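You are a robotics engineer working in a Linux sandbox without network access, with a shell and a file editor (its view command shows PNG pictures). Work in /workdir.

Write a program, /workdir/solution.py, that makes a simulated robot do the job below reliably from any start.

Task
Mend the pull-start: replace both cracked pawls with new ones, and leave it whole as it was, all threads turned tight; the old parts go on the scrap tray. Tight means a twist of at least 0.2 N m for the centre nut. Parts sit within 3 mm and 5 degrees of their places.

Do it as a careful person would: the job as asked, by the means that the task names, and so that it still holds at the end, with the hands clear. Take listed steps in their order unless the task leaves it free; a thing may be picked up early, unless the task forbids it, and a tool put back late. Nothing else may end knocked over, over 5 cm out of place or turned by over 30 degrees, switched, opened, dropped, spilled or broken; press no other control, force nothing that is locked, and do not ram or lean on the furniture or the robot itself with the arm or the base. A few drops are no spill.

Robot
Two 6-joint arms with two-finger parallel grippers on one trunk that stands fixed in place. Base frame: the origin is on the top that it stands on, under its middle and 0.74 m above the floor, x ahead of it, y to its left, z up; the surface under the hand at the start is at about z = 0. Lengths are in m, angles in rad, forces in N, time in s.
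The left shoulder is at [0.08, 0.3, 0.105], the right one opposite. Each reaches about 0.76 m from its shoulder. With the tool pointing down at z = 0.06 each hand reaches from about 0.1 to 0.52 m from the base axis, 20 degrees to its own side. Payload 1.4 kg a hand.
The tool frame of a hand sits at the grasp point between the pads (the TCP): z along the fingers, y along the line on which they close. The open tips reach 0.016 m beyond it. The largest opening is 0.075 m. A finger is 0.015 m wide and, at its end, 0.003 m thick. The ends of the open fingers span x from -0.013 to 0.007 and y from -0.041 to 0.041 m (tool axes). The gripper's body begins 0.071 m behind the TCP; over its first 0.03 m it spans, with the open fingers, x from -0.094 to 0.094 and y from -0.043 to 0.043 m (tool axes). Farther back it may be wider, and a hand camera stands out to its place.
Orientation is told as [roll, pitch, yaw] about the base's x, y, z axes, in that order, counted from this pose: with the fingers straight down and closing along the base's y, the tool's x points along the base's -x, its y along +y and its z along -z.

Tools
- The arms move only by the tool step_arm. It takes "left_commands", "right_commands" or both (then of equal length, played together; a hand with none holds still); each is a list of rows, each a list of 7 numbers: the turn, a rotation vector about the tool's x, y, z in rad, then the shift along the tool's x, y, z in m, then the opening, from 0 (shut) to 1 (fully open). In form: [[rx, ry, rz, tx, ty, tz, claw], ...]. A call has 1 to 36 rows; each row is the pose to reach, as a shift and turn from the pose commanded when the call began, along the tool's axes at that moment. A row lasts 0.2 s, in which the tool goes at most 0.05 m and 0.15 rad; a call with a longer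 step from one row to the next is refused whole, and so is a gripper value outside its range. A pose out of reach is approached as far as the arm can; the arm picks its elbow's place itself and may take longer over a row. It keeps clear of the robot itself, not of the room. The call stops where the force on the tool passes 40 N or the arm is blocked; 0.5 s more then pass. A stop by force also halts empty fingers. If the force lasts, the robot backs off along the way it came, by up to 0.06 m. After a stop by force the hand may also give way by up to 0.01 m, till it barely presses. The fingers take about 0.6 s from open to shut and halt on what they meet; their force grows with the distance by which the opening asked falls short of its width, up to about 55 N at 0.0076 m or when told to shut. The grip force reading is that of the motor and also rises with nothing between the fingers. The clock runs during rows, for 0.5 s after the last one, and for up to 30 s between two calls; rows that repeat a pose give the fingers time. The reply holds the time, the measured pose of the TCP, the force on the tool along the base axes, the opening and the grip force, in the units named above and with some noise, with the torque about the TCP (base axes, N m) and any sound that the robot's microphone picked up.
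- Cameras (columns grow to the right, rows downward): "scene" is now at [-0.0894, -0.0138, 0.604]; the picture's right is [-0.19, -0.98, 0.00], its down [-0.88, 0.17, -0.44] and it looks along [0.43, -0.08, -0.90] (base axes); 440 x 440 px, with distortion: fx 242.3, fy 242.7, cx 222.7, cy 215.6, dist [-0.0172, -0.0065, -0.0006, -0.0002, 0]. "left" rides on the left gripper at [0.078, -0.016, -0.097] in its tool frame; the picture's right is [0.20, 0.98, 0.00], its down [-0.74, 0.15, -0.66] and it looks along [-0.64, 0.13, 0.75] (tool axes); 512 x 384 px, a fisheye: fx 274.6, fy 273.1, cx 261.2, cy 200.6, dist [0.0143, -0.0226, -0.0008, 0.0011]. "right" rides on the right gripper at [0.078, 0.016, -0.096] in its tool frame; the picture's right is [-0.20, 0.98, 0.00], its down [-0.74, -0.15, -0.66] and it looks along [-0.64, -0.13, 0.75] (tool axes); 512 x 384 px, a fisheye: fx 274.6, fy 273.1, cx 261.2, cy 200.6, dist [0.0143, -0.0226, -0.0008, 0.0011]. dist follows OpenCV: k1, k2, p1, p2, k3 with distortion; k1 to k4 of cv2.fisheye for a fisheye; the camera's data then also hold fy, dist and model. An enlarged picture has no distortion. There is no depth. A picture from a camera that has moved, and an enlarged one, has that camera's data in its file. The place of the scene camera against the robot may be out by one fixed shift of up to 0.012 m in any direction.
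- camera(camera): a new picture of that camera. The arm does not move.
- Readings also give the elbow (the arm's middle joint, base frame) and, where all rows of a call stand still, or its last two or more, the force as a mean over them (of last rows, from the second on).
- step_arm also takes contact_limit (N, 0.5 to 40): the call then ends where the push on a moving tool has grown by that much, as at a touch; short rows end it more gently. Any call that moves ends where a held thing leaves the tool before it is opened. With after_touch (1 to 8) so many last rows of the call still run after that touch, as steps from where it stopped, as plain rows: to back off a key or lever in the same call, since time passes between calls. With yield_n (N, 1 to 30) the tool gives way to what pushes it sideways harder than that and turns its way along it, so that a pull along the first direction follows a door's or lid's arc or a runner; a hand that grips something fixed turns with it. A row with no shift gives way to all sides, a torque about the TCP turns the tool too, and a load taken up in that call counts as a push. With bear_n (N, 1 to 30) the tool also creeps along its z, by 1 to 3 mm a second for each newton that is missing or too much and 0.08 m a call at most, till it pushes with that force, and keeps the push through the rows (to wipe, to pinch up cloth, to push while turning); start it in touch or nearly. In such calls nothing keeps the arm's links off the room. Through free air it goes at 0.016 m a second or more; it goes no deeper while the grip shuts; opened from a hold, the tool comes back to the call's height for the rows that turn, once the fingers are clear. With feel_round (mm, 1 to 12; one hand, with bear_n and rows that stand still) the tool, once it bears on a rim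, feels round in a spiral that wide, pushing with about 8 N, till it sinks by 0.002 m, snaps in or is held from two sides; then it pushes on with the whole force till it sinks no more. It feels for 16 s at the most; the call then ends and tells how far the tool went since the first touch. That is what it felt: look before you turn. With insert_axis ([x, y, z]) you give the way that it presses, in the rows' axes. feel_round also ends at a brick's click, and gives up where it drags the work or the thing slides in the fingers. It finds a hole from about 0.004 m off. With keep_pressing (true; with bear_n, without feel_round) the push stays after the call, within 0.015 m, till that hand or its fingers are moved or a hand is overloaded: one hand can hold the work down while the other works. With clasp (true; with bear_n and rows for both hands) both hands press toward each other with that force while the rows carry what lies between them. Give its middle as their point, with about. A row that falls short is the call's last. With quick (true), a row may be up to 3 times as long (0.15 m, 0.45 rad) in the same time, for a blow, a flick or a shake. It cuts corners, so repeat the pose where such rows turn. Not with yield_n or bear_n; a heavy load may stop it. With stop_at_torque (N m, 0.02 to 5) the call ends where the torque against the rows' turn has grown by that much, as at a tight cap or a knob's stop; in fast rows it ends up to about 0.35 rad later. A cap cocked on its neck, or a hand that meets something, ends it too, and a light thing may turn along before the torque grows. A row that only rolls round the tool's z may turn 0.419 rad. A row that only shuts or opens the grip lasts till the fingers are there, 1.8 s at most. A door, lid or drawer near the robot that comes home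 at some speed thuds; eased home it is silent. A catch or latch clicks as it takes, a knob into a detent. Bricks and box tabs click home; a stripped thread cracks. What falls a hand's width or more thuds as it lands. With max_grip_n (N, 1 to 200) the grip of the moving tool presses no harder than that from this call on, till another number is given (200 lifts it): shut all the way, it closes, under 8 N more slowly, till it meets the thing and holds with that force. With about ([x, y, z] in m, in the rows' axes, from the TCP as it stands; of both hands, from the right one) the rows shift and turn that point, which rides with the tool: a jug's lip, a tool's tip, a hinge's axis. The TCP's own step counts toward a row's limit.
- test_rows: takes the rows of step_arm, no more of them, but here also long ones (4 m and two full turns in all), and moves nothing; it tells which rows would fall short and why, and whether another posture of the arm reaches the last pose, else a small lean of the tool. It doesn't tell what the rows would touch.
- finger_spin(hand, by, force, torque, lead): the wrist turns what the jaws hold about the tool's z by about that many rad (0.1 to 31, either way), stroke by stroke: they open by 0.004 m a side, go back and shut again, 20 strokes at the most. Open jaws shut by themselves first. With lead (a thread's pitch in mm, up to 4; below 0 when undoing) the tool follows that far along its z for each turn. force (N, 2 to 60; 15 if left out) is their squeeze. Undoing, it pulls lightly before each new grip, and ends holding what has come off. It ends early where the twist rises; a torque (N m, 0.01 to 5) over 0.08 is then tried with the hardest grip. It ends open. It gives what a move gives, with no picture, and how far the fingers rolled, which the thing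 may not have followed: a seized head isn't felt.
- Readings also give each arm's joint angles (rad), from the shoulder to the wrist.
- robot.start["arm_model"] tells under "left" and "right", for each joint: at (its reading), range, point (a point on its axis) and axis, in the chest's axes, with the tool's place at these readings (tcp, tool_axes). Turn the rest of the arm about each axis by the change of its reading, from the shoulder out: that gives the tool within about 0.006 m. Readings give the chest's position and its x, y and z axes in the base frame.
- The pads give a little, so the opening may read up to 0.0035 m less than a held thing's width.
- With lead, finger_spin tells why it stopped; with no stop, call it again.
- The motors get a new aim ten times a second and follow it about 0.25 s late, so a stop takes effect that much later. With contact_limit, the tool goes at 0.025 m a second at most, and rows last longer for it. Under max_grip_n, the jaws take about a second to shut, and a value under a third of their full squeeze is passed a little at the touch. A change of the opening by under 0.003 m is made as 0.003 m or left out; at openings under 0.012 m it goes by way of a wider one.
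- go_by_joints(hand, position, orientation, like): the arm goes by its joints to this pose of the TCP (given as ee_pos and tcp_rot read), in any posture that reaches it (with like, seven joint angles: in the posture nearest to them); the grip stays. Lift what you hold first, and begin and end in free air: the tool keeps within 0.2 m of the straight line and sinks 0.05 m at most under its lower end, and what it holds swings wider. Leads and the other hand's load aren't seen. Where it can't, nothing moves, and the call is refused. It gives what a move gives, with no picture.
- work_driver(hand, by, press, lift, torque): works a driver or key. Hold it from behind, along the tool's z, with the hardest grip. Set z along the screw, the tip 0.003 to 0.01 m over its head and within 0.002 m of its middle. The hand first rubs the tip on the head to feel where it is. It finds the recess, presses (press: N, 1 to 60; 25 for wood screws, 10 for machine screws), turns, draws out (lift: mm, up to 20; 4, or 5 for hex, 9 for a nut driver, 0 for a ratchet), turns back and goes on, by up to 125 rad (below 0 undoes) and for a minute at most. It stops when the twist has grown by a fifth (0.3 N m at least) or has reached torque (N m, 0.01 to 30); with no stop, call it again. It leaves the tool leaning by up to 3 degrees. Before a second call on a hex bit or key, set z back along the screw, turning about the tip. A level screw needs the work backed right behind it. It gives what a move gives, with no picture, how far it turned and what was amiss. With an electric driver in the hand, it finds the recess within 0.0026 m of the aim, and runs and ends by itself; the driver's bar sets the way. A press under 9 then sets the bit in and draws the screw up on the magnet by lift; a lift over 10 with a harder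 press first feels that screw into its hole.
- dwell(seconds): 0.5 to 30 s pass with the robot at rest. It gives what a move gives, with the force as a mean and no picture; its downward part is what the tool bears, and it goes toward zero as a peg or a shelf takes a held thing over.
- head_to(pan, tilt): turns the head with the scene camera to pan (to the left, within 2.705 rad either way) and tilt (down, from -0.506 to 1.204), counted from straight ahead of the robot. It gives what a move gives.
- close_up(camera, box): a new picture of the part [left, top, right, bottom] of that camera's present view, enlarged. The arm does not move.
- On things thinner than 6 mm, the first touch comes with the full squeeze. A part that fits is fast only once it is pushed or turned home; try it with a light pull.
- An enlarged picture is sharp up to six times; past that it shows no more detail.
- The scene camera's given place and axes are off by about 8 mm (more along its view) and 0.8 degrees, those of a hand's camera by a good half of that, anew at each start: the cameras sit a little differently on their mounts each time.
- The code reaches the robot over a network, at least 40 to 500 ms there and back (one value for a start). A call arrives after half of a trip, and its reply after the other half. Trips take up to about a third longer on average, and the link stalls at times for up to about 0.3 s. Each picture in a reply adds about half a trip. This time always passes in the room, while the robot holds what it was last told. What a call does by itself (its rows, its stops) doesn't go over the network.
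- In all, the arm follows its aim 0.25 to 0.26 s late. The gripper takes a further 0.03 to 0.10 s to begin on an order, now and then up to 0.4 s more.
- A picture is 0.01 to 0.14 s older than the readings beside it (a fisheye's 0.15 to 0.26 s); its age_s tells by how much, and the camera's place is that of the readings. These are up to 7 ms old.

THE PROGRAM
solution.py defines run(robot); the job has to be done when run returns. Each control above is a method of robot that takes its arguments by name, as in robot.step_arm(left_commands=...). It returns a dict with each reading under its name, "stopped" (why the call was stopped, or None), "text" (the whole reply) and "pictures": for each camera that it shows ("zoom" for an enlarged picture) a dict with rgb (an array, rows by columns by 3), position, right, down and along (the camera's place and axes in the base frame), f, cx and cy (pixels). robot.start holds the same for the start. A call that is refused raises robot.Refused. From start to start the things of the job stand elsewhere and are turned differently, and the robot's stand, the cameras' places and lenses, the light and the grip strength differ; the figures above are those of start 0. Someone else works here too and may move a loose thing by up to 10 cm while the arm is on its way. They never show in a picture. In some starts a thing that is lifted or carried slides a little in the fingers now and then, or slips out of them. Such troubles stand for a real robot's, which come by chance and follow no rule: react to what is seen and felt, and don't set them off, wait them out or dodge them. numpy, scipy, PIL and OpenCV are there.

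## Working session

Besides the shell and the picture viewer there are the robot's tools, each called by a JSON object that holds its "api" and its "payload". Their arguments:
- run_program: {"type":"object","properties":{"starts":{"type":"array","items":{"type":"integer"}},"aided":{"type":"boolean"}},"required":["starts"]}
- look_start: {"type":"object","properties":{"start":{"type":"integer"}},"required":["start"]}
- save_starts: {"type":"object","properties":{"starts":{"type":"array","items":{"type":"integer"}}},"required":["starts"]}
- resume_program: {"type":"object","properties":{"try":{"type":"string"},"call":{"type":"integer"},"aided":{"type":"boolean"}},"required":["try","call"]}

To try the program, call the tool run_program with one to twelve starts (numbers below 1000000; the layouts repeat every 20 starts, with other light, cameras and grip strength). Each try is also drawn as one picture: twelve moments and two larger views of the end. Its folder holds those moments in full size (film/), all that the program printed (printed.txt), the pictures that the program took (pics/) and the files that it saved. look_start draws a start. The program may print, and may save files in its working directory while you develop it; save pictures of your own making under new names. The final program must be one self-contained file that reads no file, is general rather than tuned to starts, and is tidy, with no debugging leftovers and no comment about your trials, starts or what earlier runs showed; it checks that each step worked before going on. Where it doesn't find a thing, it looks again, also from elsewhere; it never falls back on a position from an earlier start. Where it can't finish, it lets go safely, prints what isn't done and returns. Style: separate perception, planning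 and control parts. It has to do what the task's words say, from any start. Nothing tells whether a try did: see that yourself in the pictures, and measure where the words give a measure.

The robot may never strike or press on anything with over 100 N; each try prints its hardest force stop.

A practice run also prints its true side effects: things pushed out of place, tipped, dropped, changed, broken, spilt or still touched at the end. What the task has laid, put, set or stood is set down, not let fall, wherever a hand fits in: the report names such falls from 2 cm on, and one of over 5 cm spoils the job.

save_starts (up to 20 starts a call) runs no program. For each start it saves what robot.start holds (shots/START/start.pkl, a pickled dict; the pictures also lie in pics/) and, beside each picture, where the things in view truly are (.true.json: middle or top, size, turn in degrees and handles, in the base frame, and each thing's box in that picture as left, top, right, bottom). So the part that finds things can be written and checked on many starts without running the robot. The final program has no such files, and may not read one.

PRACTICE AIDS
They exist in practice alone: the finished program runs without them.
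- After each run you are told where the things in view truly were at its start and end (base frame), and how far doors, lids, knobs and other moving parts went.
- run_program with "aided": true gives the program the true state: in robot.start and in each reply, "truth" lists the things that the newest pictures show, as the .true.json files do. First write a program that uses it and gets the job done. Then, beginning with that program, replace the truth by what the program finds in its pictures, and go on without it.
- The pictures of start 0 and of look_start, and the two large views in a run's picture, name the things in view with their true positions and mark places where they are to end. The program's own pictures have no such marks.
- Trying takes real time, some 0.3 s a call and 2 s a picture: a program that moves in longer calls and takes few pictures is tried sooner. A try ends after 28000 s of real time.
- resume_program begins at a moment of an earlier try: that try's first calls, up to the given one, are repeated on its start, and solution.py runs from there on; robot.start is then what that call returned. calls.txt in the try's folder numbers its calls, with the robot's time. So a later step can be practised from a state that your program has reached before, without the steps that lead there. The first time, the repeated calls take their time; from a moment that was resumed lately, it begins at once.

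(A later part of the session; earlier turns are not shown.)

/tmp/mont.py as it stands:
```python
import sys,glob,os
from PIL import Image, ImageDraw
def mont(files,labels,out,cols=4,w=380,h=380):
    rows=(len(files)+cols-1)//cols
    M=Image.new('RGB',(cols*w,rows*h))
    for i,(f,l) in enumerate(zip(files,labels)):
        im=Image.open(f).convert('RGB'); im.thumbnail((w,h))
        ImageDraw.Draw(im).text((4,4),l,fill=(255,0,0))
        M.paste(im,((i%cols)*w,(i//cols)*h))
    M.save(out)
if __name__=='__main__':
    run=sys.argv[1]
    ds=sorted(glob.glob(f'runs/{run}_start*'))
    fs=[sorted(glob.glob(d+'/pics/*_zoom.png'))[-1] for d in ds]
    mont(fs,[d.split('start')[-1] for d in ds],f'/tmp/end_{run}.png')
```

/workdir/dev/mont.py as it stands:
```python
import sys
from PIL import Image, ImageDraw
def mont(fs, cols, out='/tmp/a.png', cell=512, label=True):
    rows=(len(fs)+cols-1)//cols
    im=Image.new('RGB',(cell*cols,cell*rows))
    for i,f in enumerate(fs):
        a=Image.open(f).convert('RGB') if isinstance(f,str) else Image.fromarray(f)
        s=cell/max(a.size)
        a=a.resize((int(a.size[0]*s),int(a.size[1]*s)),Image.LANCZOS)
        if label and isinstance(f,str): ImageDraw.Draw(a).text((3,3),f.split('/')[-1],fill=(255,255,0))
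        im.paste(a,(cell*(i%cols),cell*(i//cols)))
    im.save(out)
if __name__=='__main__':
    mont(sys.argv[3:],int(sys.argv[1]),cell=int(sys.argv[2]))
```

View /tmp/end_044.png

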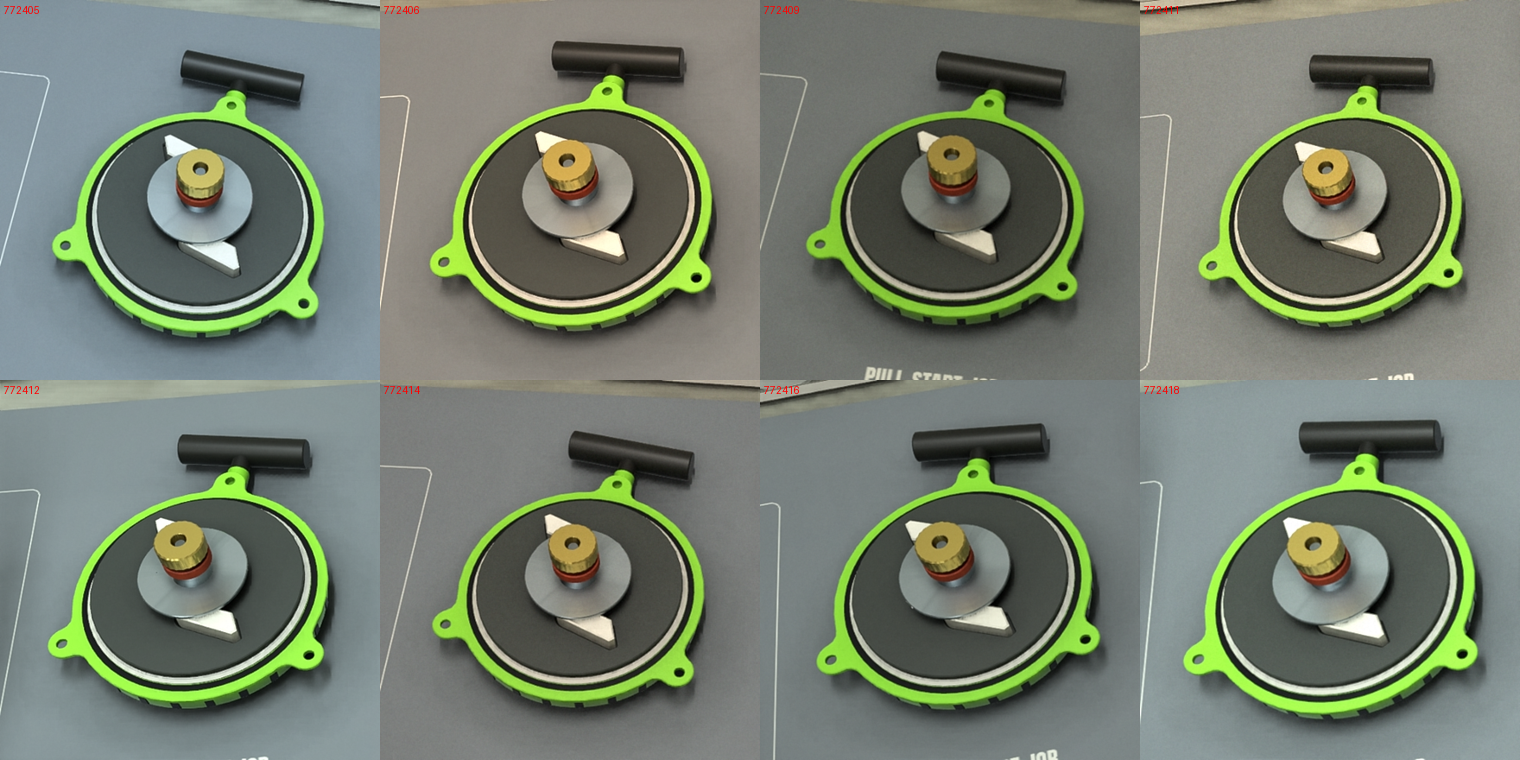

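View /workdir/runs/044_start772414/film.png

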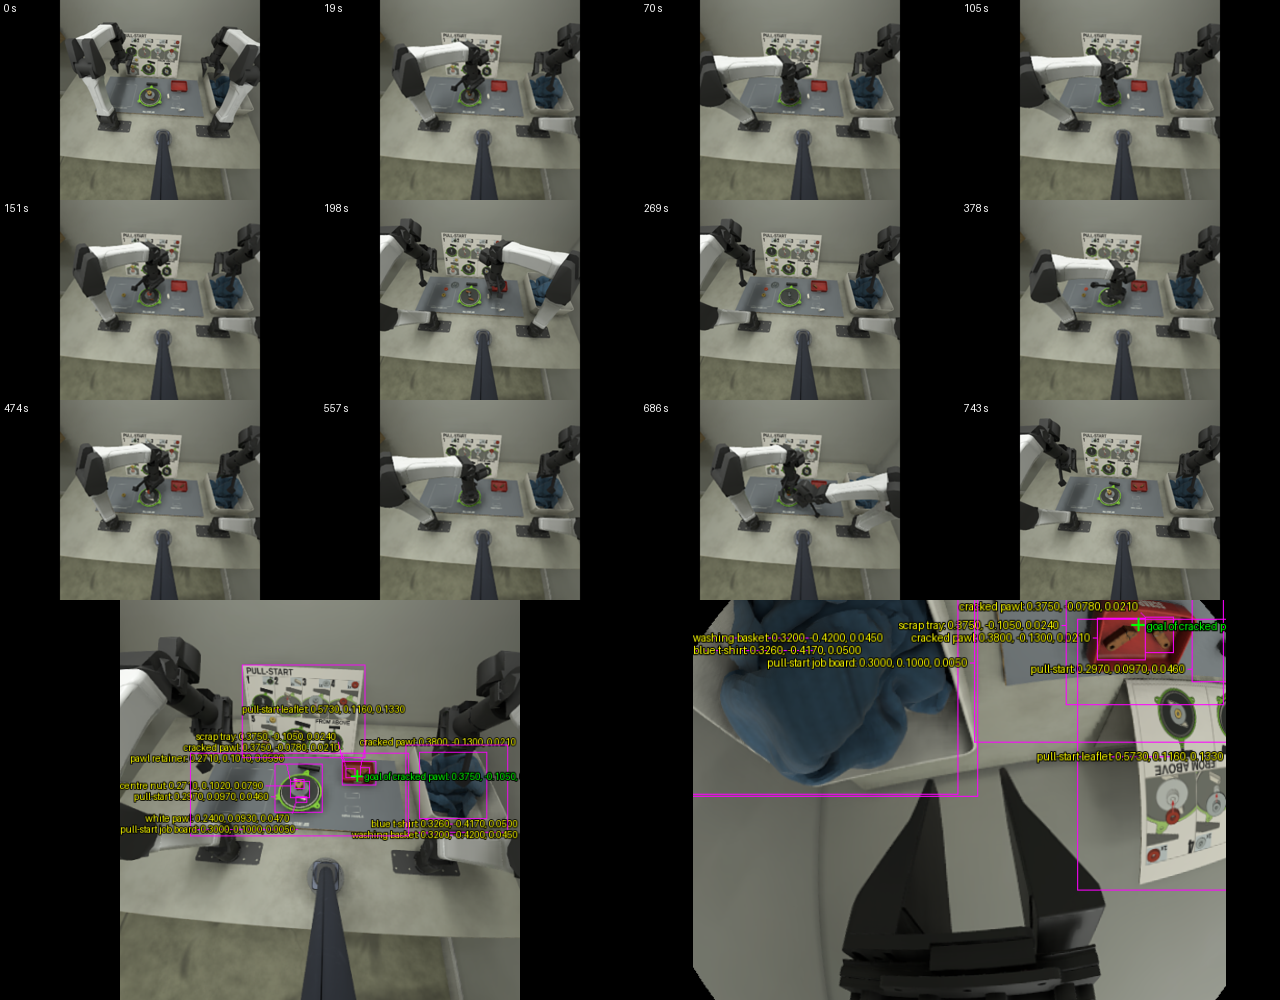

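```bash
cd /workdir; python3 - <<'E'
import sys; sys.path.insert(0,'/tmp')
from mont import mont
a='/workdir/runs/044_start772414/pics/'
fs=[a+x for x in ['195_left.png','196_zoom.png','199_zoom.png','201_zoom.png','203_left.png','204_zoom.png','211_left.png','212_zoom.png','218_zoom.png']]
mont(fs,[f.split('/')[-1] for f in fs],'/tmp/ev_044.png',cols=3,w=480,h=380)
E
grep -n -i "tray" solution.py
```

```text
655:TRAY_CONTOUR = polygon([(-54.5, -45.5), (54.5, -45.5), (60.5, -39.5), (60.5, 39.5), (54.5, 45.5),
685:TRAY = Kind("scrap tray", Prism(TRAY_CONTOUR, 3, 25.5, 1.5, 180 * DEG, "ruddy", lambda g, b: g < 0.6, 2, taper=3))
692:TRAY_FLOOR = 2 * MM
714:    """A loose thing.  It lies on the bench or rides on a carrier: the housing, the tray or an arm."""
802:        self.new_pawls, self.tray = [], None
806:        tray = [self.tray] if self.tray else []
807:        return self.old_pawls + self.new_pawls + [self.retainer, self.washer, self.nut] + tray
824:        if self.tray and np.all(np.abs(carry(inverse(self.tray.pose), point)[:2]) < TRAY_CONTOUR.points.max(0)[:2]):
825:            return self.tray.pose[2, 3] + TRAY_FLOOR, self.tray
830:        if thing is self.tray:         # looks the same from both ends, and takes along what lies in it
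848:        height = BOARD_TOP * (depth > -3 * MM) if kind is TRAY else self.floor(point)[0]
877:            solids.append((corners, corners[:, 2].max(), thing is self.tray))
1327:                view = self.whole if kind is TRAY else self.enlarge(tile[:3, 3], radius + 0.02)
1459:        if best.support < SURE or kind is TRAY and abs(yaw_of(inverse(thing.pose) @ best.pose)) > 10 * DEG:
1463:        if thing.carrier is None and kind is not TRAY and best is resting:
1554:class TrayFloor:
1555:    """The two halves of the scrap tray."""
1558:        self.bench, self.carrier = bench, bench.tray
1561:        tray = levelled(self.carrier.pose, np.zeros(3))
1563:        spots = [tray @ shift(x, 0, TRAY_FLOOR) for x in (-24 * MM, 24 * MM)]
1856:    def survey_tray(self):
1857:        """Checks with the head whether the tray has been moved."""
1858:        tray = self.bench.tray
1859:        pose = next(self.head.find(self.bench, TRAY, tray.pose, []), tray.pose)
1860:        if apart(pose, tray.pose) > 0.015:
1861:            self.bench.put(tray, pose)
1867:        if thing is not self.bench.tray:
1868:            self.survey_tray()
2022:    def set_down(self, hand, part, poses, tray=None):
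2026:        if goal is not None and tray is not None:
2028:            hand.locate(tray)
2039:            self.survey_tray()
2271:        """Turns and slides the housing back by its tight nut if it has strayed far; true if it had."""
2325:            trays = list(islice(self.head.find(bench, TRAY, beside, []), 1))
2327:            if trays and len(pawls) == 2:
2328:                bench.tray, bench.new_pawls = Thing(TRAY, trays[0]), [Thing(NEW_PAWL, pawl) for pawl in pawls]
2332:        raise Trouble("the pull-start, the scrap tray and two new pawls are not all to be seen")
2342:        self.handler.bring(self.bench.old_pawls[number], TrayFloor(self.bench))
```

View /tmp/ev_044.png

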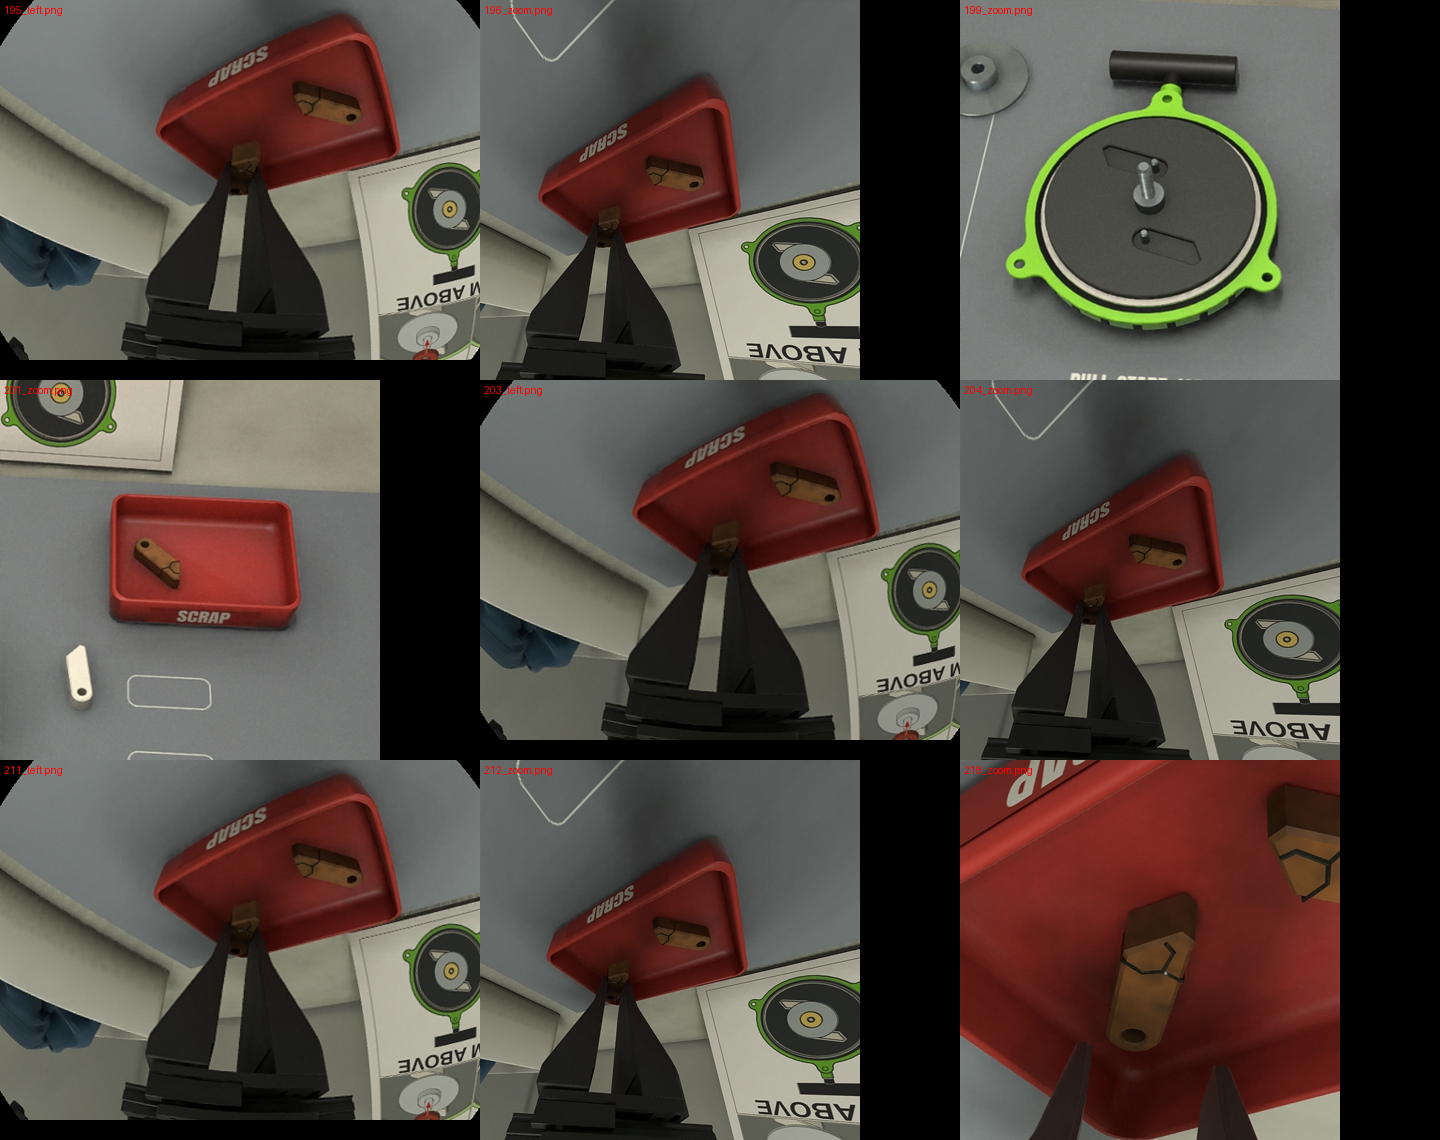

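```bash
cd /workdir; sed -n 1430,1470p solution.py; sed -n 1554,1575p solution.py; sed -n 1850,1900p solution.py; sed -n 2015,2075p solution.py
```

```text
        return fit.support > SURE

    def look(self):
        """A whole picture; true if the rim in it has put the arm's pose right."""
        arm, view = self.arm, self.take()
        view.pose = arm.pose @ arm.mount
        seen = self._sight_rim(view)
        view.pose = arm.pose @ arm.mount
        return seen

    def locate(self, thing):
        """Sees just where a thing lies that should be near the fingers."""
        if not self.look() and thing.carrier is self.housing:
            raise Lost(self.housing)
        kind, hidden = thing.kind, self.hidden()
        view = self.enlarge(thing.middle, kind.outline.radius + 18 * MM)
        if thing.carrier is None:
            hidden = behind_rim(self.housing.pose, view.pose[:3, 3], hidden)
        guesses = kind.outline.search(view, levelled(thing.pose, kind.outline.middle), 18 * MM, hidden)[:3]
        if thing.carrier is None:
            guesses = [grounded(view, self.bench, kind, guess) for guess in guesses]
        best = max((fit_resting(view, kind, guess, hidden) for guess in guesses),
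                   key=lambda fit: fit.support, default=Fit())
        resting, doubtful = best, best.support < (CLEAR if kind is NEW_PAWL else SURE)
        if kind.wire and (doubtful or askew(best.pose, thing.pose)):
            other = max((fit_tumbled(view, kind, guess, hidden, thing.pose) for guess in guesses[:1] + [thing.pose]),
                        key=lambda fit: fit.support)
            if other.support > kind.wire.sure and (best.support < SURE or askew(best.pose, other.pose)):
                best = other
        if best.support < SURE or kind is TRAY and abs(yaw_of(inverse(thing.pose) @ best.pose)) > 10 * DEG:
            raise Lost(thing)
        thing.lost_at = []
        self.bench.put(thing, best.pose)
        if thing.carrier is None and kind is not TRAY and best is resting:
            thing.settle(self._sight_floor(thing), None)

    def measure_held(self, part):
        """Sees, after a look, how the part sits between the pads; false if it is not made out."""
        outline, hidden = part.kind.outline, self.hidden()
        view = self.enlarge(part.middle, outline.radius + 10 * MM)
        square = turn(UP * (0 if outline.period else yaw_of(inverse(part.local) @ POINTING_DOWN)))
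class TrayFloor:
    """The two halves of the scrap tray."""

    def __init__(self, bench):
        self.bench, self.carrier = bench, bench.tray

    def poses(self, part):
        tray = levelled(self.carrier.pose, np.zeros(3))
        others = [thing.pose for thing in self.bench.things if thing.carrier is self.carrier and thing is not part]
        spots = [tray @ shift(x, 0, TRAY_FLOOR) for x in (-24 * MM, 24 * MM)]
        free = [spot for spot in spots if all(apart(spot, other) > 0.03 for other in others)]
        return [spot @ turn(UP * yaw) for spot in free or spots for yaw in TURN[::15]]

    def holds(self, part):
        return part.carrier is self.carrier


class Clearing:
    """Free spots on the board, those near a favourite point first."""

    def __init__(self, bench, favourite):
        self.bench, self.favourite, self.carrier = bench, shift(*favourite), None
        """Checks with the head whether the housing has been moved."""
        housing, pose = self.bench.housing, self.head.find_housing()
        if pose is not None and np.abs(to_twist(inverse(pose) @ housing.pose) / spread(2.5, 4)).max() > 1:
            housing.pose, housing.touched = pose, True
        return pose is not None

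    def survey_tray(self):
        """Checks with the head whether the tray has been moved."""
        tray = self.bench.tray
        pose = next(self.head.find(self.bench, TRAY, tray.pose, []), tray.pose)
        if apart(pose, tray.pose) > 0.015:
            self.bench.put(tray, pose)

    def find_again(self, thing):
        """Clears the head's view and searches the bench; a hand that has lost the housing is calibrated anew."""
        housing, loser = self.bench.housing, self.at_work
        self.stand_back()
        if thing is not self.bench.tray:
            self.survey_tray()
        if thing is housing:
            if not any(self.survey_housing() for _ in self.head.angles()):
                raise Trouble("the housing is not to be found")
            self.park()
            for hand in self.hands:
                hand.calibrated &= hand is not loser
            return
        print(f"Looking for the {thing.kind.name}.")
        thing.lost_at.append(thing.pose)
        near, *leads = thing.lost_at
        pose = next((pose for pose in self.sightings(thing, near)
                     if sum(apart(pose, lead) < 0.015 for lead in leads) < 2), None)
        if pose is None:
            raise Trouble(f"the {thing.kind.name} is not to be found where a hand can take it")
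        if apart(pose, thing.pose) > 0.02:
            thing.missed = []
        self.bench.put(thing, pose)

    def sightings(self, thing, near):
        """Yields where a lost thing is seen: by the head, by a hand from two sides, and by the turned head."""
        known = [other.pose for other in self.bench.things if other is not thing and other.kind is thing.kind]
        for number, _ in enumerate(self.head.angles()):
            self.survey_housing()
            yield from self.head.find(self.bench, thing.kind, near, known)
            if number == 0:
                self.park()
                yield from self.close_sightings(thing.kind, near, known)
                self.park()

    def close_sightings(self, kind, near, known):
        bench = self.bench
        for hand in sorted(self.hands, key=lambda hand: apart(hand.arm.foot, near)):
            for poses in ([spot @ turn(UP * yaw) for yaw in TURN[::10]], [as_held]):
                if self.set_down(hand, part, lambda: poses):
                    return
        lowest = lowest_corner(part.kind, part.pose)
        hand.arm.lower(raised(hand.arm.pose, self.bench.floor(lowest)[0] - lowest[2]))
        self.release(hand, part)

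    def set_down(self, hand, part, poses, tray=None):
        """Lowers a held part onto one of the poses and lets go; false if none is reached or free."""
        arm = hand.arm
        goal = self.planner.release_pose(hand, part, poses())
        if goal is not None and tray is not None:
            self.travel(hand, raised(goal @ inverse(part.local), HOVER + 3 * MM))
            hand.locate(tray)
            goal = self.planner.release_pose(hand, part, poses())
        if goal is None:
            return False
        tool = goal @ inverse(part.local)
        self.travel(hand, raised(tool, HOVER + 3 * MM))
        rest = arm.lower(raised(tool, -1.5 * MM))
        self.check_hold(hand)
        if rest > 11 * MM:             # has met something that is not on the map
            arm.move(raised(tool, rest + HOVER))
            self.stand_back()
            self.survey_tray()
            self.travel(hand, raised(tool, rest + HOVER))
            return False
        self.release(hand, part)
        return True

    def seat(self, hand, part, seat):
        """Threads a held part onto its pin or the stud; false if it has to be gripped anew."""
        arm, entry = hand.arm, seat.post_top - seat.pose[2, 3]
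        for number, offset in enumerate(np.array([(0, 0), (0, 0), (1, 0), (-1, 0), (0, 1), (0, -1)]) * 1.3 * MM):
            if not self.line_up(hand, part, seat):
                return False
            heading = yaw_of(arm.pose @ POINTING_DOWN)
            tool = shift(*carry(turn(UP * heading), (*offset, 0))) @ seat.pose @ inverse(part.local)
            arm.home_in(raised(tool, entry + 3 * MM), 0.4 * MM)
            self.bench.housing.touched = True
            stages = [entry - 9 * MM, -2.5 * MM] if entry > 9 * MM else [-2.5 * MM]
            # A hand that stops this far short may have stood the part on the post's end, whence it would fall.
            perched = min(entry / 2 + (1.2 + 0.2 * number) * MM, 5.5 * MM)
            went_on = all(arm.lower(raised(tool, height), 0.1) < perched for height in stages)
            self.check_hold(hand)
            if went_on:
                self.release(hand, part)
                return True
            arm.move(raised(tool, entry + 6 * MM), pace=0.2)
        return False

    def line_up(self, hand, part, seat):
        """Holds the part over its seat and measures both; false if the part sits badly in the fingers."""
        for _ in range(3):
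            if self.planner.release_pose(hand, part, [seat.pose]) is None:
                return False
            above = raised(seat.pose, seat.post_top + 7 * MM - seat.pose[2, 3])
            self.travel(hand, above @ inverse(part.local))
            if not hand.look():
                raise Lost(self.bench.housing)
            if not hand.measure_held(part):
```

```bash
cd /workdir; ls -t dev exp | head -60; cat runs/044_start772414/pics/196_zoom.json; grep -l "scrap tray" runs/0[34]*/printed.txt | xargs grep -c "Looking for the scrap" | grep -v ":0"
```

```text
exp:
perch.py
tumble.py
traymove.py
ondisc.py
chaos.py
nutback.py
nutstate.py
probe.py
shove.py
stop1.py
nutflip.py
hold.py
press.py
relay.py

dev:
story.py
nutstate.py
wl.py
feas.py
mock.py
wire.py
devhead.py
tight.py
ed.py
fits.py
build.py
parts1.py
env.py
fing2.py
kin1.py
fing1.py
ba2.py
avg.py
vis0.py
cmp2.py
cmp1.py
ba1.py
lib0.py
mont.py
{"position": [0.2778, -0.0647, 0.1351], "right": [0.5387, 0.8318, -0.1339], "down": [0.4599, -0.1571, 0.874], "along": [0.7059, -0.5324, -0.4672], "f": 257.5, "cx": 172.5, "cy": 325.8, "age_s": 0.203}2
```

```bash
cd /workdir; cat dev/fits.py | head -60; grep -n "^class \|^def " solution.py | sed -n 1,90p
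```

```text
exec(open('/workdir/dev/env.py').read())
KINDS={k.name:k for k in (NEW_PAWL,OLD_PAWL,RETAINER,WASHER,NUT,TRAY)}
def fits(run):
    """(zoom view, whole view, whole entry, fit entry) for each logged fit"""
    out=[]; whole=zoom=None
    for e in load(run)['log']:
        if e['kind']=='view':
            if 'joints' in e: whole=e
            else: zoom=e
        elif e['kind']=='fit': out.append((unpack(zoom['view']),unpack(whole['view']),whole,e))
    return out
def hid_of(w,we): return behind_fingers(w.pose@inverse(we['mount']),we['opening'],w.pose[:3,3])
def label(img,t):
    cv2.putText(img,t,(4,16),cv2.FONT_HERSHEY_SIMPLEX,0.55,(255,255,0),1,cv2.LINE_AA); return img
23:class Trouble(Exception):
27:class Hindered(Trouble):
31:class Lost(Trouble):
43:def pose_of(rotation=np.eye(3), position=(0, 0, 0)):
50:def shift(x=0.0, y=0.0, z=0.0):
54:def turn(vector):
58:def flat(x, y, z, yaw=0.0):
63:def raised(pose, height):
67:def levelled(pose, point):
72:def turned_about(point, vector):
76:def turn_between(start, end):
81:def inverse(pose):
85:def carry(pose, points):
89:def from_twist(twist):
93:def to_twist(pose):
97:def blend(start, end, share):
101:def yaw_of(pose):
105:def tilt_of(pose):
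109:def wrap(angle):
113:def unit(vectors):
117:def apart(first, second):
122:def spread(angles, lengths):
127:def square_up(matrix):
149:class View:
224:def sample(image, pixels):
238:def join(*edges):
242:def only(edges, chosen):
246:def arc(radius, height, angles, centre=(0, 0), sense=1):
252:def line(start, end, outward, count, sense=1):
259:def facing(edges, eye):
264:def drawn(view, edges, pose):
273:def signed(slopes, sense):
280:def find_edges(image, pixels, normals, sense, reach, ample):
297:class Outline:
379:class Rim(Outline):
405:class Fingers(Outline):
428:def behind_fingers(tool, opening, eye):
447:def behind_rim(housing, eye, hidden):
457:class Prism(Outline):
538:class Pawl(Prism):
553:class Wire(Prism):
623:class Collar(Outline):
635:def polygon(corners, spacing):
643:def disc(radius, sense=1):
647:def ring(radius, height, centre=(0, 0)):
659:class Kind:
706:class Housing:
713:class Thing:
744:def lowest_corner(kind, pose):
749:def box(low_x, high_x, half_width):
754:def hand_points(opening):
765:class Terrain:
791:class Bench:
890:class Linkage:
949:class Calibration:
994:def twist_map(pose):
1000:class Arm:
1203:def askew(first, second):
1207:def blobs(mask, least):
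1215:def is_green(view):
1220:def at_height(view, pose, point, height):
1225:def grounded(view, bench, kind, guess):
1240:def touching(view, bench, kind, pose):
1250:def fit_resting(view, kind, guess, hidden):
1263:def fit_tumbled(view, kind, guess, hidden, former=np.eye(4)):
1278:class Camera:
1346:class Head(Camera):
1410:class Hand(Camera):
1534:class Seat:
1554:class TrayFloor:
1571:class Clearing:
1598:def level_grips(kind):
1606:def righting_grips(part, most):
1640:class Planner:
1767:class Handler:
2083:def withdrawn(tool, distance):
2088:def parking_pose(arm):
2096:class NutTurner:
2291:class Job:
2362:def run(robot):
```

```bash
cd /workdir; sed -n '/^class View/,/^class Wire/p' solution.py | head -420
```

```text
class View:
    """One picture with its lens, and the best known pose of its camera."""

    def __init__(self, picture):
        self.rgb = np.asarray(picture["rgb"], np.float32)
        self.size = np.array(self.rgb.shape[1::-1])
        self.focal = np.array([picture["f"], picture.get("fy", picture["f"])])
        self.centre = np.array([picture["cx"], picture["cy"]]) - 0.5
        self.model = picture.get("model")
        self.dist = np.array(picture.get("dist", np.zeros(5)), float)
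        axes = np.array([picture["right"], picture["down"], picture["along"]]).T
        self.told_pose = pose_of(square_up(axes), picture["position"])
        self.pose = self.told_pose
        self._shades = {"colour": self.rgb}

    def shade(self, name):
        if name not in self._shades:
            self._shades[name] = SHADES[name](*np.moveaxis(self.rgb, -1, 0))
        return self._shades[name]

    def blurred(self, name, width):
        if (name, width) not in self._shades:
            self._shades[name, width] = cv2.GaussianBlur(self.shade(name), (0, 0), width)
        return self._shades[name, width]

    def _bend(self, angle):
        return 1 + sum(k * angle ** (2 * n + 2) for n, k in enumerate(self.dist[:4]))

    def lens(self, points):
        """Pixels of points that are given in the camera's axes."""
        if self.model == "fisheye":
            off_axis = np.hypot(points[..., 0], points[..., 1]) + 1e-12
            angle = np.arctan2(off_axis, points[..., 2])
            plane = points[..., :2] * (angle * self._bend(angle) / off_axis)[..., None]
        else:
            plane = points[..., :2] / np.maximum(points[..., 2:], MM)
            if self.model == "radial":
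                k1, k2, p1, p2, k3 = self.dist
                x, y = plane[..., 0], plane[..., 1]
                r2 = x * x + y * y
                gain = 1 + r2 * (k1 + r2 * (k2 + r2 * k3))
                plane = np.stack([x * gain + 2 * p1 * x * y + p2 * (r2 + 2 * x * x),
                                  y * gain + p1 * (r2 + 2 * y * y) + 2 * p2 * x * y], -1)
        return plane * self.focal + self.centre

    def pixels(self, points, pose=np.eye(4)):
        return self.lens(carry(inverse(self.pose) @ pose, points))

    def rays(self, pixels):
        plane = (np.asarray(pixels, float) - self.centre) / self.focal
        if self.model == "fisheye":
            radius = np.linalg.norm(plane, axis=-1, keepdims=True) + 1e-12
            angle = radius
            for _ in range(8):
                angle = radius / self._bend(angle)
            rays = np.concatenate([plane * np.sin(angle) / radius, np.cos(angle)], -1)
        else:
            rays = np.concatenate([plane, np.ones_like(plane[..., :1])], -1)
            for _ in range(5):
                rays[..., :2] += plane - (self.lens(rays) - self.centre) / self.focal
        return unit(rays) @ self.pose[:3, :3].T

    def on_level(self, pixels, height):
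        """The points at the given height that these pixels show."""
        rays = self.rays(pixels)
        eye = self.pose[:3, 3]
        return eye + rays * (height - eye[2]) / np.minimum(rays[..., 2:], -0.02)

    def shows(self, pixels, margin=4):
        return np.all((pixels > margin) & (pixels < self.size - 1 - margin), axis=-1)

    def pixels_per_mm(self, pose):
        return self.focal[0] * MM / np.linalg.norm(pose[:3, 3] - self.pose[:3, 3])


def sample(image, pixels):
    grid = pixels.reshape(-1, pixels.shape[-2], 2).astype(np.float32)
    values = cv2.remap(image, grid[..., 0], grid[..., 1], cv2.INTER_LINEAR,
                       borderMode=cv2.BORDER_REPLICATE)
    return values.reshape(pixels.shape[:-1] + image.shape[2:])


# Points on a thing's edges, in its own axes.  Going outward the shade falls (sense 1), rises
# (sense -1) or changes either way (sense 0).
Edges = namedtuple("Edges", "points outward tangent sense")
# Support is the share of an outline that agrees with the picture, at these pixels.
Fit = namedtuple("Fit", "pose information support pixels", defaults=(None, None, 0.0, ()))


def join(*edges):
    return Edges(*(np.concatenate(field) for field in zip(*edges)))


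def only(edges, chosen):
    return Edges(*(field[chosen] for field in edges))


def arc(radius, height, angles, centre=(0, 0), sense=1):
    outward = np.stack([np.cos(angles), np.sin(angles), 0 * angles], -1)
    return Edges(np.r_[centre, height] + radius * outward, outward, np.cross(UP, outward),
                 np.full(len(angles), sense))


def line(start, end, outward, count, sense=1):
    start, end = np.array(start, float), np.array(end, float)
    shares = (np.arange(count)[:, None] + 0.5) / count
    return Edges(start + shares * (end - start), np.tile(unit(np.array(outward, float)), (count, 1)),
                 np.tile(unit(end - start), (count, 1)), np.full(count, sense))


def facing(edges, eye):
    """How far the wall under each edge point is turned to the eye, from -1 to 1."""
    return np.sum(unit(eye - edges.points) * edges.outward, -1)


def drawn(view, edges, pose):
    """The pixels of the edges, and their outward directions in the picture."""
    pixels = view.pixels(edges.points, pose)
    along = unit(view.pixels(edges.points + 1e-4 * edges.tangent, pose) - pixels)
    out = view.pixels(edges.points + 1e-4 * edges.outward, pose) - pixels
    normals = np.stack([along[:, 1], -along[:, 0]], -1)
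    return pixels, normals * np.where(np.sum(normals * out, -1) < 0, -1, 1)[:, None]


def signed(slopes, sense):
    """Edge strength from the slopes of a shade (or of all three colours) going outward."""
    if slopes.ndim == 3:
        return np.linalg.norm(slopes, axis=-1) / np.sqrt(3)
    return np.where(sense[:, None] == 0, np.abs(slopes), -slopes * sense[:, None])


def find_edges(image, pixels, normals, sense, reach, ample):
    """For each pixel, the offset along its normal to the nearest strong edge, and that edge's strength."""
    step = 0.5
    offsets = np.arange(-reach - 3, reach + 3.01, step)
    lines = pixels[:, None] + offsets[None, :, None] * normals[:, None]
    sideways = np.stack([-normals[:, 1], normals[:, 0]], -1)[:, None]
    profiles = sum(sample(image, lines + k * sideways) for k in (-1, 0, 1)) / 3
    slopes = ndimage.gaussian_filter1d(profiles, 1 / step, axis=1, order=1) / step
    strength, offsets = signed(slopes, sense)[:, 5:-5], offsets[5:-5]
    before, here, after = strength[:, :-2], strength[:, 1:-1], strength[:, 2:]
    peaks = np.where((here >= before) & (here >= after), here, 0)
    best = np.argmax(peaks / (1 + peaks / ample) / (1 + (offsets[1:-1] / reach) ** 2), axis=1)
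    a, b, c = (field[np.arange(len(best)), best] for field in (before, peaks, after))
    fine = np.clip(0.5 * (a - c) / np.minimum(a - 2 * b + c, -1e-6), -1, 1)
    return offsets[1:-1][best] + step * fine, b


class Outline:
    """What a kind of thing looks like: its edges as seen from an eye, and the shade they show in."""
    shade = "colour"
    faintest, ample = 3.0, np.inf      # the weakest edge that counts, and the strength that is enough

    def edges(self, eye):
        raise NotImplementedError

    def visible(self, view, pose, hidden=None):
        edges = self.edges(carry(inverse(pose), view.pose[:3, 3]))
        shown = view.shows(view.pixels(edges.points, pose))
        if hidden is not None:
            shown &= ~hidden(carry(pose, edges.points))
        return only(edges, shown)

    def scores(self, view, pose, blur, hidden=None, moves=np.zeros((1, 2))):
        """How well the edges lie on those of the blurred picture, after each of these moves in pixels."""
        edges, image = self.visible(view, pose, hidden), view.blurred(self.shade, blur)
        if len(edges.points) < 12:
            return np.zeros(len(moves))
        pixels, normals = drawn(view, edges, pose)
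        places, span = pixels[:, None] + moves[None], blur * normals[:, None]
        strength = signed(sample(image, places + span) - sample(image, places - span), edges.sense)
        return np.mean(strength / (np.abs(strength) + 4 * self.faintest), axis=0)

    def slide(self, view, pose, reach, hidden=None, grain=14):
        """Slides the outline over the picture, by up to reach pixels, to where it fits best."""
        edges = self.visible(view, pose, hidden)
        if len(edges.points) < 12:
            return pose
        step = max(1.0, reach / grain)
        steps = np.arange(-reach, reach + 0.1, step)
        moves = np.stack(np.meshgrid(steps, steps), -1).reshape(-1, 2)
        best = moves[np.argmax(self.scores(view, pose, step, hidden, moves))]
        middle = view.pixels(edges.points, pose).mean(0)
        before, after = view.rays(np.array([middle, middle + best]))
        distance = np.linalg.norm(carry(pose, edges.points).mean(0) - view.pose[:3, 3])
        return shift(*(distance * (after - before))) @ pose

    def spin(self, view, pose, reach, hidden=None):
        """Turns the outline about its axis, by up to reach, to where it fits best."""
        poses = [pose @ turn(UP * angle) for angle in np.arange(-reach, reach, 2 * DEG)]
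        return max(poses, key=lambda turned: self.scores(view, turned, 2, hidden).item())

    def fit(self, view, pose, doubt, reaches, expected=None, hidden=None, noise=0.6):
        """Refines a pose; doubt is how far it may be from the expected one, in the thing's axes."""
        expected = pose if expected is None else expected
        prior = np.diag(doubt ** -2.0)
        for reach in reaches:
            edges = self.visible(view, pose, hidden)
            if len(edges.points) < 12:
                return Fit(pose)
            pixels, normals = drawn(view, edges, pose)
            offsets, strength = find_edges(view.shade(self.shade), pixels, normals, edges.sense, reach, self.ample)
            targets = pixels + offsets[:, None] * normals
            trust = np.clip(strength / self.faintest - 0.7, 0, 1)

            def misses(candidate):
                return np.sum((view.pixels(edges.points, candidate) - targets) * normals, -1)

            for _ in range(4):
                miss = misses(pose)
                slopes = np.stack([misses(pose @ from_twist(nudge)) - miss
                                   for nudge in np.eye(6) * 1e-6], -1) / 1e-6
                weights = trust / (1 + (miss / (0.3 * reach)) ** 2) / max(noise, 0.2 * reach) ** 2
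                information = slopes.T @ (weights[:, None] * slopes)
                pull = slopes.T @ (weights * miss) + prior @ to_twist(inverse(expected) @ pose)
                pose = pose @ from_twist(-np.linalg.solve(information + prior, pull))
        agree = (np.abs(misses(pose)) < 0.5 * reach) & (trust > 0.3)
        return Fit(pose, information, agree.mean(), targets[agree])


# ---------------------------------------------------------------------------------------------
# Perception: the shapes of the things.  Heights of the housing count from the table.
# ---------------------------------------------------------------------------------------------

BOARD_TOP, REEL_TOP, PIN_TOP, STUD_TOP = 11 * MM, 41 * MM, 52 * MM, 82 * MM
TIP = 16 * MM                      # how far the fingers reach beyond the tool point
FULL_OPENING = 75 * MM
TURN = np.arange(0, 360, 3) * DEG


class Rim(Outline):
    """The green rim of the housing with its three lugs."""
    shade = "green"
    height, inner, outer, reel = 34 * MM, 70.06 * MM, 76 * MM, 64 * MM

    def __init__(self):
        between_lugs = np.abs(wrap(3 * TURN)) > 45 * DEG
        outside, holes = [arc(self.outer, self.height, TURN[between_lugs])], []
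        for number, angle in enumerate(np.array([0, 120, 240]) * DEG):
            way = np.array([np.cos(angle), np.sin(angle)])
            around = np.arange(-80, 81, 10) * DEG
            if number == 0:                    # the rope's guide stands out beyond this lug
                around = around[np.abs(around) > 65 * DEG]
            outside.append(arc(9.94 * MM, self.height, angle + around, 82.2 * MM * way))
            holes.append(arc(2.9 * MM, self.height, TURN[::8], 84.3 * MM * way, sense=-1))
        self.inside = arc(self.inner, 34.85 * MM, TURN, sense=-1)
        self.outside, self.holes = join(*outside), join(*holes)

    def edges(self, eye):
        edges = join(self.inside, only(self.outside, facing(self.outside, eye) < 0),
                     only(self.holes, facing(self.holes, eye) > 0))
        sight = eye - edges.points
        over_reel = edges.points + sight * (REEL_TOP - edges.points[:, 2:]) / sight[:, 2:]
        return only(edges, np.linalg.norm(over_reel[:, :2], axis=1) > self.reel)


class Fingers(Outline):
    """The ends of the two dark fingers, in the tool's axes."""
    shade = "light"
    faintest = 2.0
    # Corners of one finger: x, y beyond its pad, z.
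    far_edge = np.array([[-6.4, 0, 14.35], [-18.7, 0.07, 1.2], [-31.2, 0.9, -12.6]]) * MM
    back = np.array([[5.3, 2.87, 14.8], [5.2, 5.65, -0.3], [5.1, 7.5, -10.3]]) * MM
    point = np.array([[4.4, 0.9, 16], [4.4, 1.9, 16]]) * MM

    def __init__(self, opening):
        lines = []
        for side in (-1, 1):
            far, back, point = ((corners + [0, opening / 2, 0]) * [1, side, 1]
                                for corners in (self.far_edge, self.back, self.point))
            lines += [line(*far[:2], (0, -side, 0), 12, -1), line(*far[1:], (0, -side, 0), 8, -1),
                      line(*back[:2], (0, side, 0), 12, -1), line(*back[1:], (0, side, 0), 6, -1),
                      line(*point, UP, 8, -1)]
        self.lines = join(*lines)

    def edges(self, eye):
        return self.lines


def behind_fingers(tool, opening, eye):
    """A test for points that the fingers may hide from the eye."""
    to_tool = inverse(tool)
    eye = carry(to_tool, eye)

    def hidden(points):
        points = carry(to_tool, points)
        x, y, z = np.moveaxis(points[:, None] + np.linspace(0.01, 0.7, 90)[:, None]
                              * (eye - points)[:, None], -1, 0)
        rise = TIP - z
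        depth = np.abs(y) - opening / 2
        thickness = np.maximum(3.5 * MM + 0.19 * rise, 0.42 * rise - 2 * MM)
        inside = ((rise > -0.7 * MM) & (depth > -0.5 * MM) & (depth < thickness + 0.7 * MM)
                  & (x < 6.5 * MM + 0.07 * rise) & (x > -7.5 * MM - 0.95 * rise))
        body = (z < -55 * MM) & (x < 20 * MM)
        return (inside | body).any(1)
    return hidden


def behind_rim(housing, eye, hidden):
    """Widens such a test to the points beside the housing that its rim hides."""
    def test(points):
        sight = eye - points
        crossing = points + sight * (Rim.height - points[:, 2:]) / sight[:, 2:]
        covered = np.linalg.norm(crossing[:, :2] - housing[:2, 3], axis=1) < Rim.outer + MM
        return hidden(points) | covered & (points[:, 2] < Rim.height)
    return test


class Prism(Outline):
    """A low body with upright, bevelled walls, known by its silhouette and its tint.

    Sizes are given in millimetres.  The silhouette repeats after a turn of period.  A shiny face
    may mirror the lamp, and then shows no tint.
    """

    def __init__(self, contour, foot, top, bevel, period, shade, tint, roughness=0.4, taper=0, shiny=False):
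        self.contour, self.period, self.shade, self.tint = contour, period, shade, tint
        self.insets = np.array([bevel + taper, taper, 0, bevel]) * MM
        self.levels = np.array([foot, foot + bevel, top - bevel, top]) * MM
        self.roughness, self.shiny = roughness, shiny
        self.radius = np.linalg.norm(contour.points, axis=1).max()
        self.middle = UP * self.levels.mean()
        self.corners = np.vstack([contour.points, contour.points + UP * top * MM])
        self.face = 0.7 * contour.points + UP * top * MM

    def edges(self, eye):
        points, outward = self.contour.points, self.contour.outward
        towards = eye - points
        corner = np.argmin(np.outer(towards[:, 2], self.insets)
                           + np.outer(np.sum(towards * outward, -1), self.levels), axis=1)
        return self.contour._replace(points=points - self.insets[corner, None] * outward
                                     + self.levels[corner, None] * UP)

    def search(self, view, near, radius, hidden=None):
        """Likely poses within radius of a pose, at its height and tilt, the best first."""
        step = max(0.7 * MM, radius / 100)
        cells = int((radius + self.radius) / step) + 2
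        axis = np.arange(-cells, cells + 1) * step
        x, y, z = carry(near, self.middle)
        grid = np.stack(np.meshgrid(x + axis, y + axis, z), -1)[:, :, 0]
        power = 2 if self.shade == "colour" else 1
        field = self._slopes(view, grid, step) ** power
        turns = np.arange(-self.period / 2, self.period / 2, 10 * DEG) if self.period else [0]
        poses = [near @ turn(UP * angle) for angle in turns]
        scores = [signal.correlate(field, self._stencil(view, pose, step, power, hidden), "same", "fft").real
                  for pose in poses]
        inside = np.abs(axis) <= radius
        best = np.max(scores, 0) * inside * inside[:, None]
        highest = ndimage.maximum_filter(best, int(self.radius / step / 2) * 2 + 1)
        peaks = sorted(map(tuple, np.argwhere((best == highest) & (best > 0.15))), key=lambda peak: -best[peak])
        return [shift(axis[column], axis[row]) @ poses[np.argmax([score[row, column] for score in scores])]
                for row, column in peaks[:5]]

    def _slopes(self, view, grid, step):
        """The way in which the shade falls over a level grid, as complex numbers of up to unit size."""
        pixels = view.pixels(grid)
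        blur = max(0.5, 0.5 * step / MM * view.pixels_per_mm(shift(*grid.mean((0, 1)))))
        image = sample(view.blurred("light" if self.shade == "colour" else self.shade, blur), pixels)
        field = -(cv2.Sobel(image, -1, 1, 0) + 1j * cv2.Sobel(image, -1, 0, 1)) / 8
        return field / (np.abs(field) + 0.7 * self.faintest) * view.shows(pixels)

    def _stencil(self, view, pose, step, power, hidden):
        """The silhouette's outward directions, laid out on such a grid."""
        edges = self.edges(carry(inverse(pose), view.pose[:3, 3]))
        if hidden is not None:
            edges = only(edges, ~hidden(carry(pose, edges.points)))
        middle = carry(pose, self.middle)
        places = view.on_level(view.pixels(edges.points, pose), middle[2]) - middle
        half = int(np.abs(places[:, :2]).max(initial=step) / step) + 1
        stencil = np.zeros((2 * half + 1,) * 2, complex)
        columns, rows = np.round(places[:, :2] / step).astype(int).T + half
        weights = edges.sense if power == 1 else np.ones(len(places))
        np.add.at(stencil, (rows, columns), weights * (edges.outward @ pose[:2, :3].T @ [1, 1j]) ** power)
        return stencil / max(np.abs(weights).sum(), 20)

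    def match(self, view, pose, doubt, expected=None, hidden=None, first_reach=1.6):
        """A fit whose support is nil unless enough of the thing shows and its tint is right."""
        reaches = np.geomspace(max(first_reach, 2 * self.roughness), self.roughness, 5)
        reaches = np.maximum(reaches * view.pixels_per_mm(pose), np.linspace(3, 1.5, 5))
        fit = self.fit(view, pose, doubt, reaches, expected, hidden)
        face = carry(fit.pose, self.face)
        face = face[view.shows(view.pixels(face)) & (True if hidden is None else ~hidden(face))]
        if len(fit.pixels) < 0.25 * len(self.contour.points) or len(face) < 5:
            return fit._replace(support=0.0)
        r, g, b = np.median(sample(view.rgb, view.pixels(face)[None])[0], 0) + 1
        glares = self.shiny and min(r, g) > 160
        return fit if glares or self.tint(g / r, b / r) else fit._replace(support=0.0)


class Pawl(Prism):
    """A pawl: its top face with the hole, and the foot of the walls that are turned to the eye."""

    def __init__(self, shade, tint, roughness):
        super().__init__(PAWL_CONTOUR, 0, 12, 0.85, 360 * DEG, shade, tint, roughness)
        self.hole = arc(2.75 * MM, 11.55 * MM, TURN[::5], PAWL_HOLE[:2], sense=-1)

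    def edges(self, eye):
        silhouette = super().edges(eye)
        top = np.where(silhouette.points[:, 2:] > self.middle[2], silhouette.points,
                       self.contour.points + UP * self.levels[2])
        foot = only(silhouette, facing(silhouette, eye) > 0.12)
        return join(silhouette._replace(points=top), foot._replace(sense=0 * foot.sense), self.hole)


class Wire(Prism):
```

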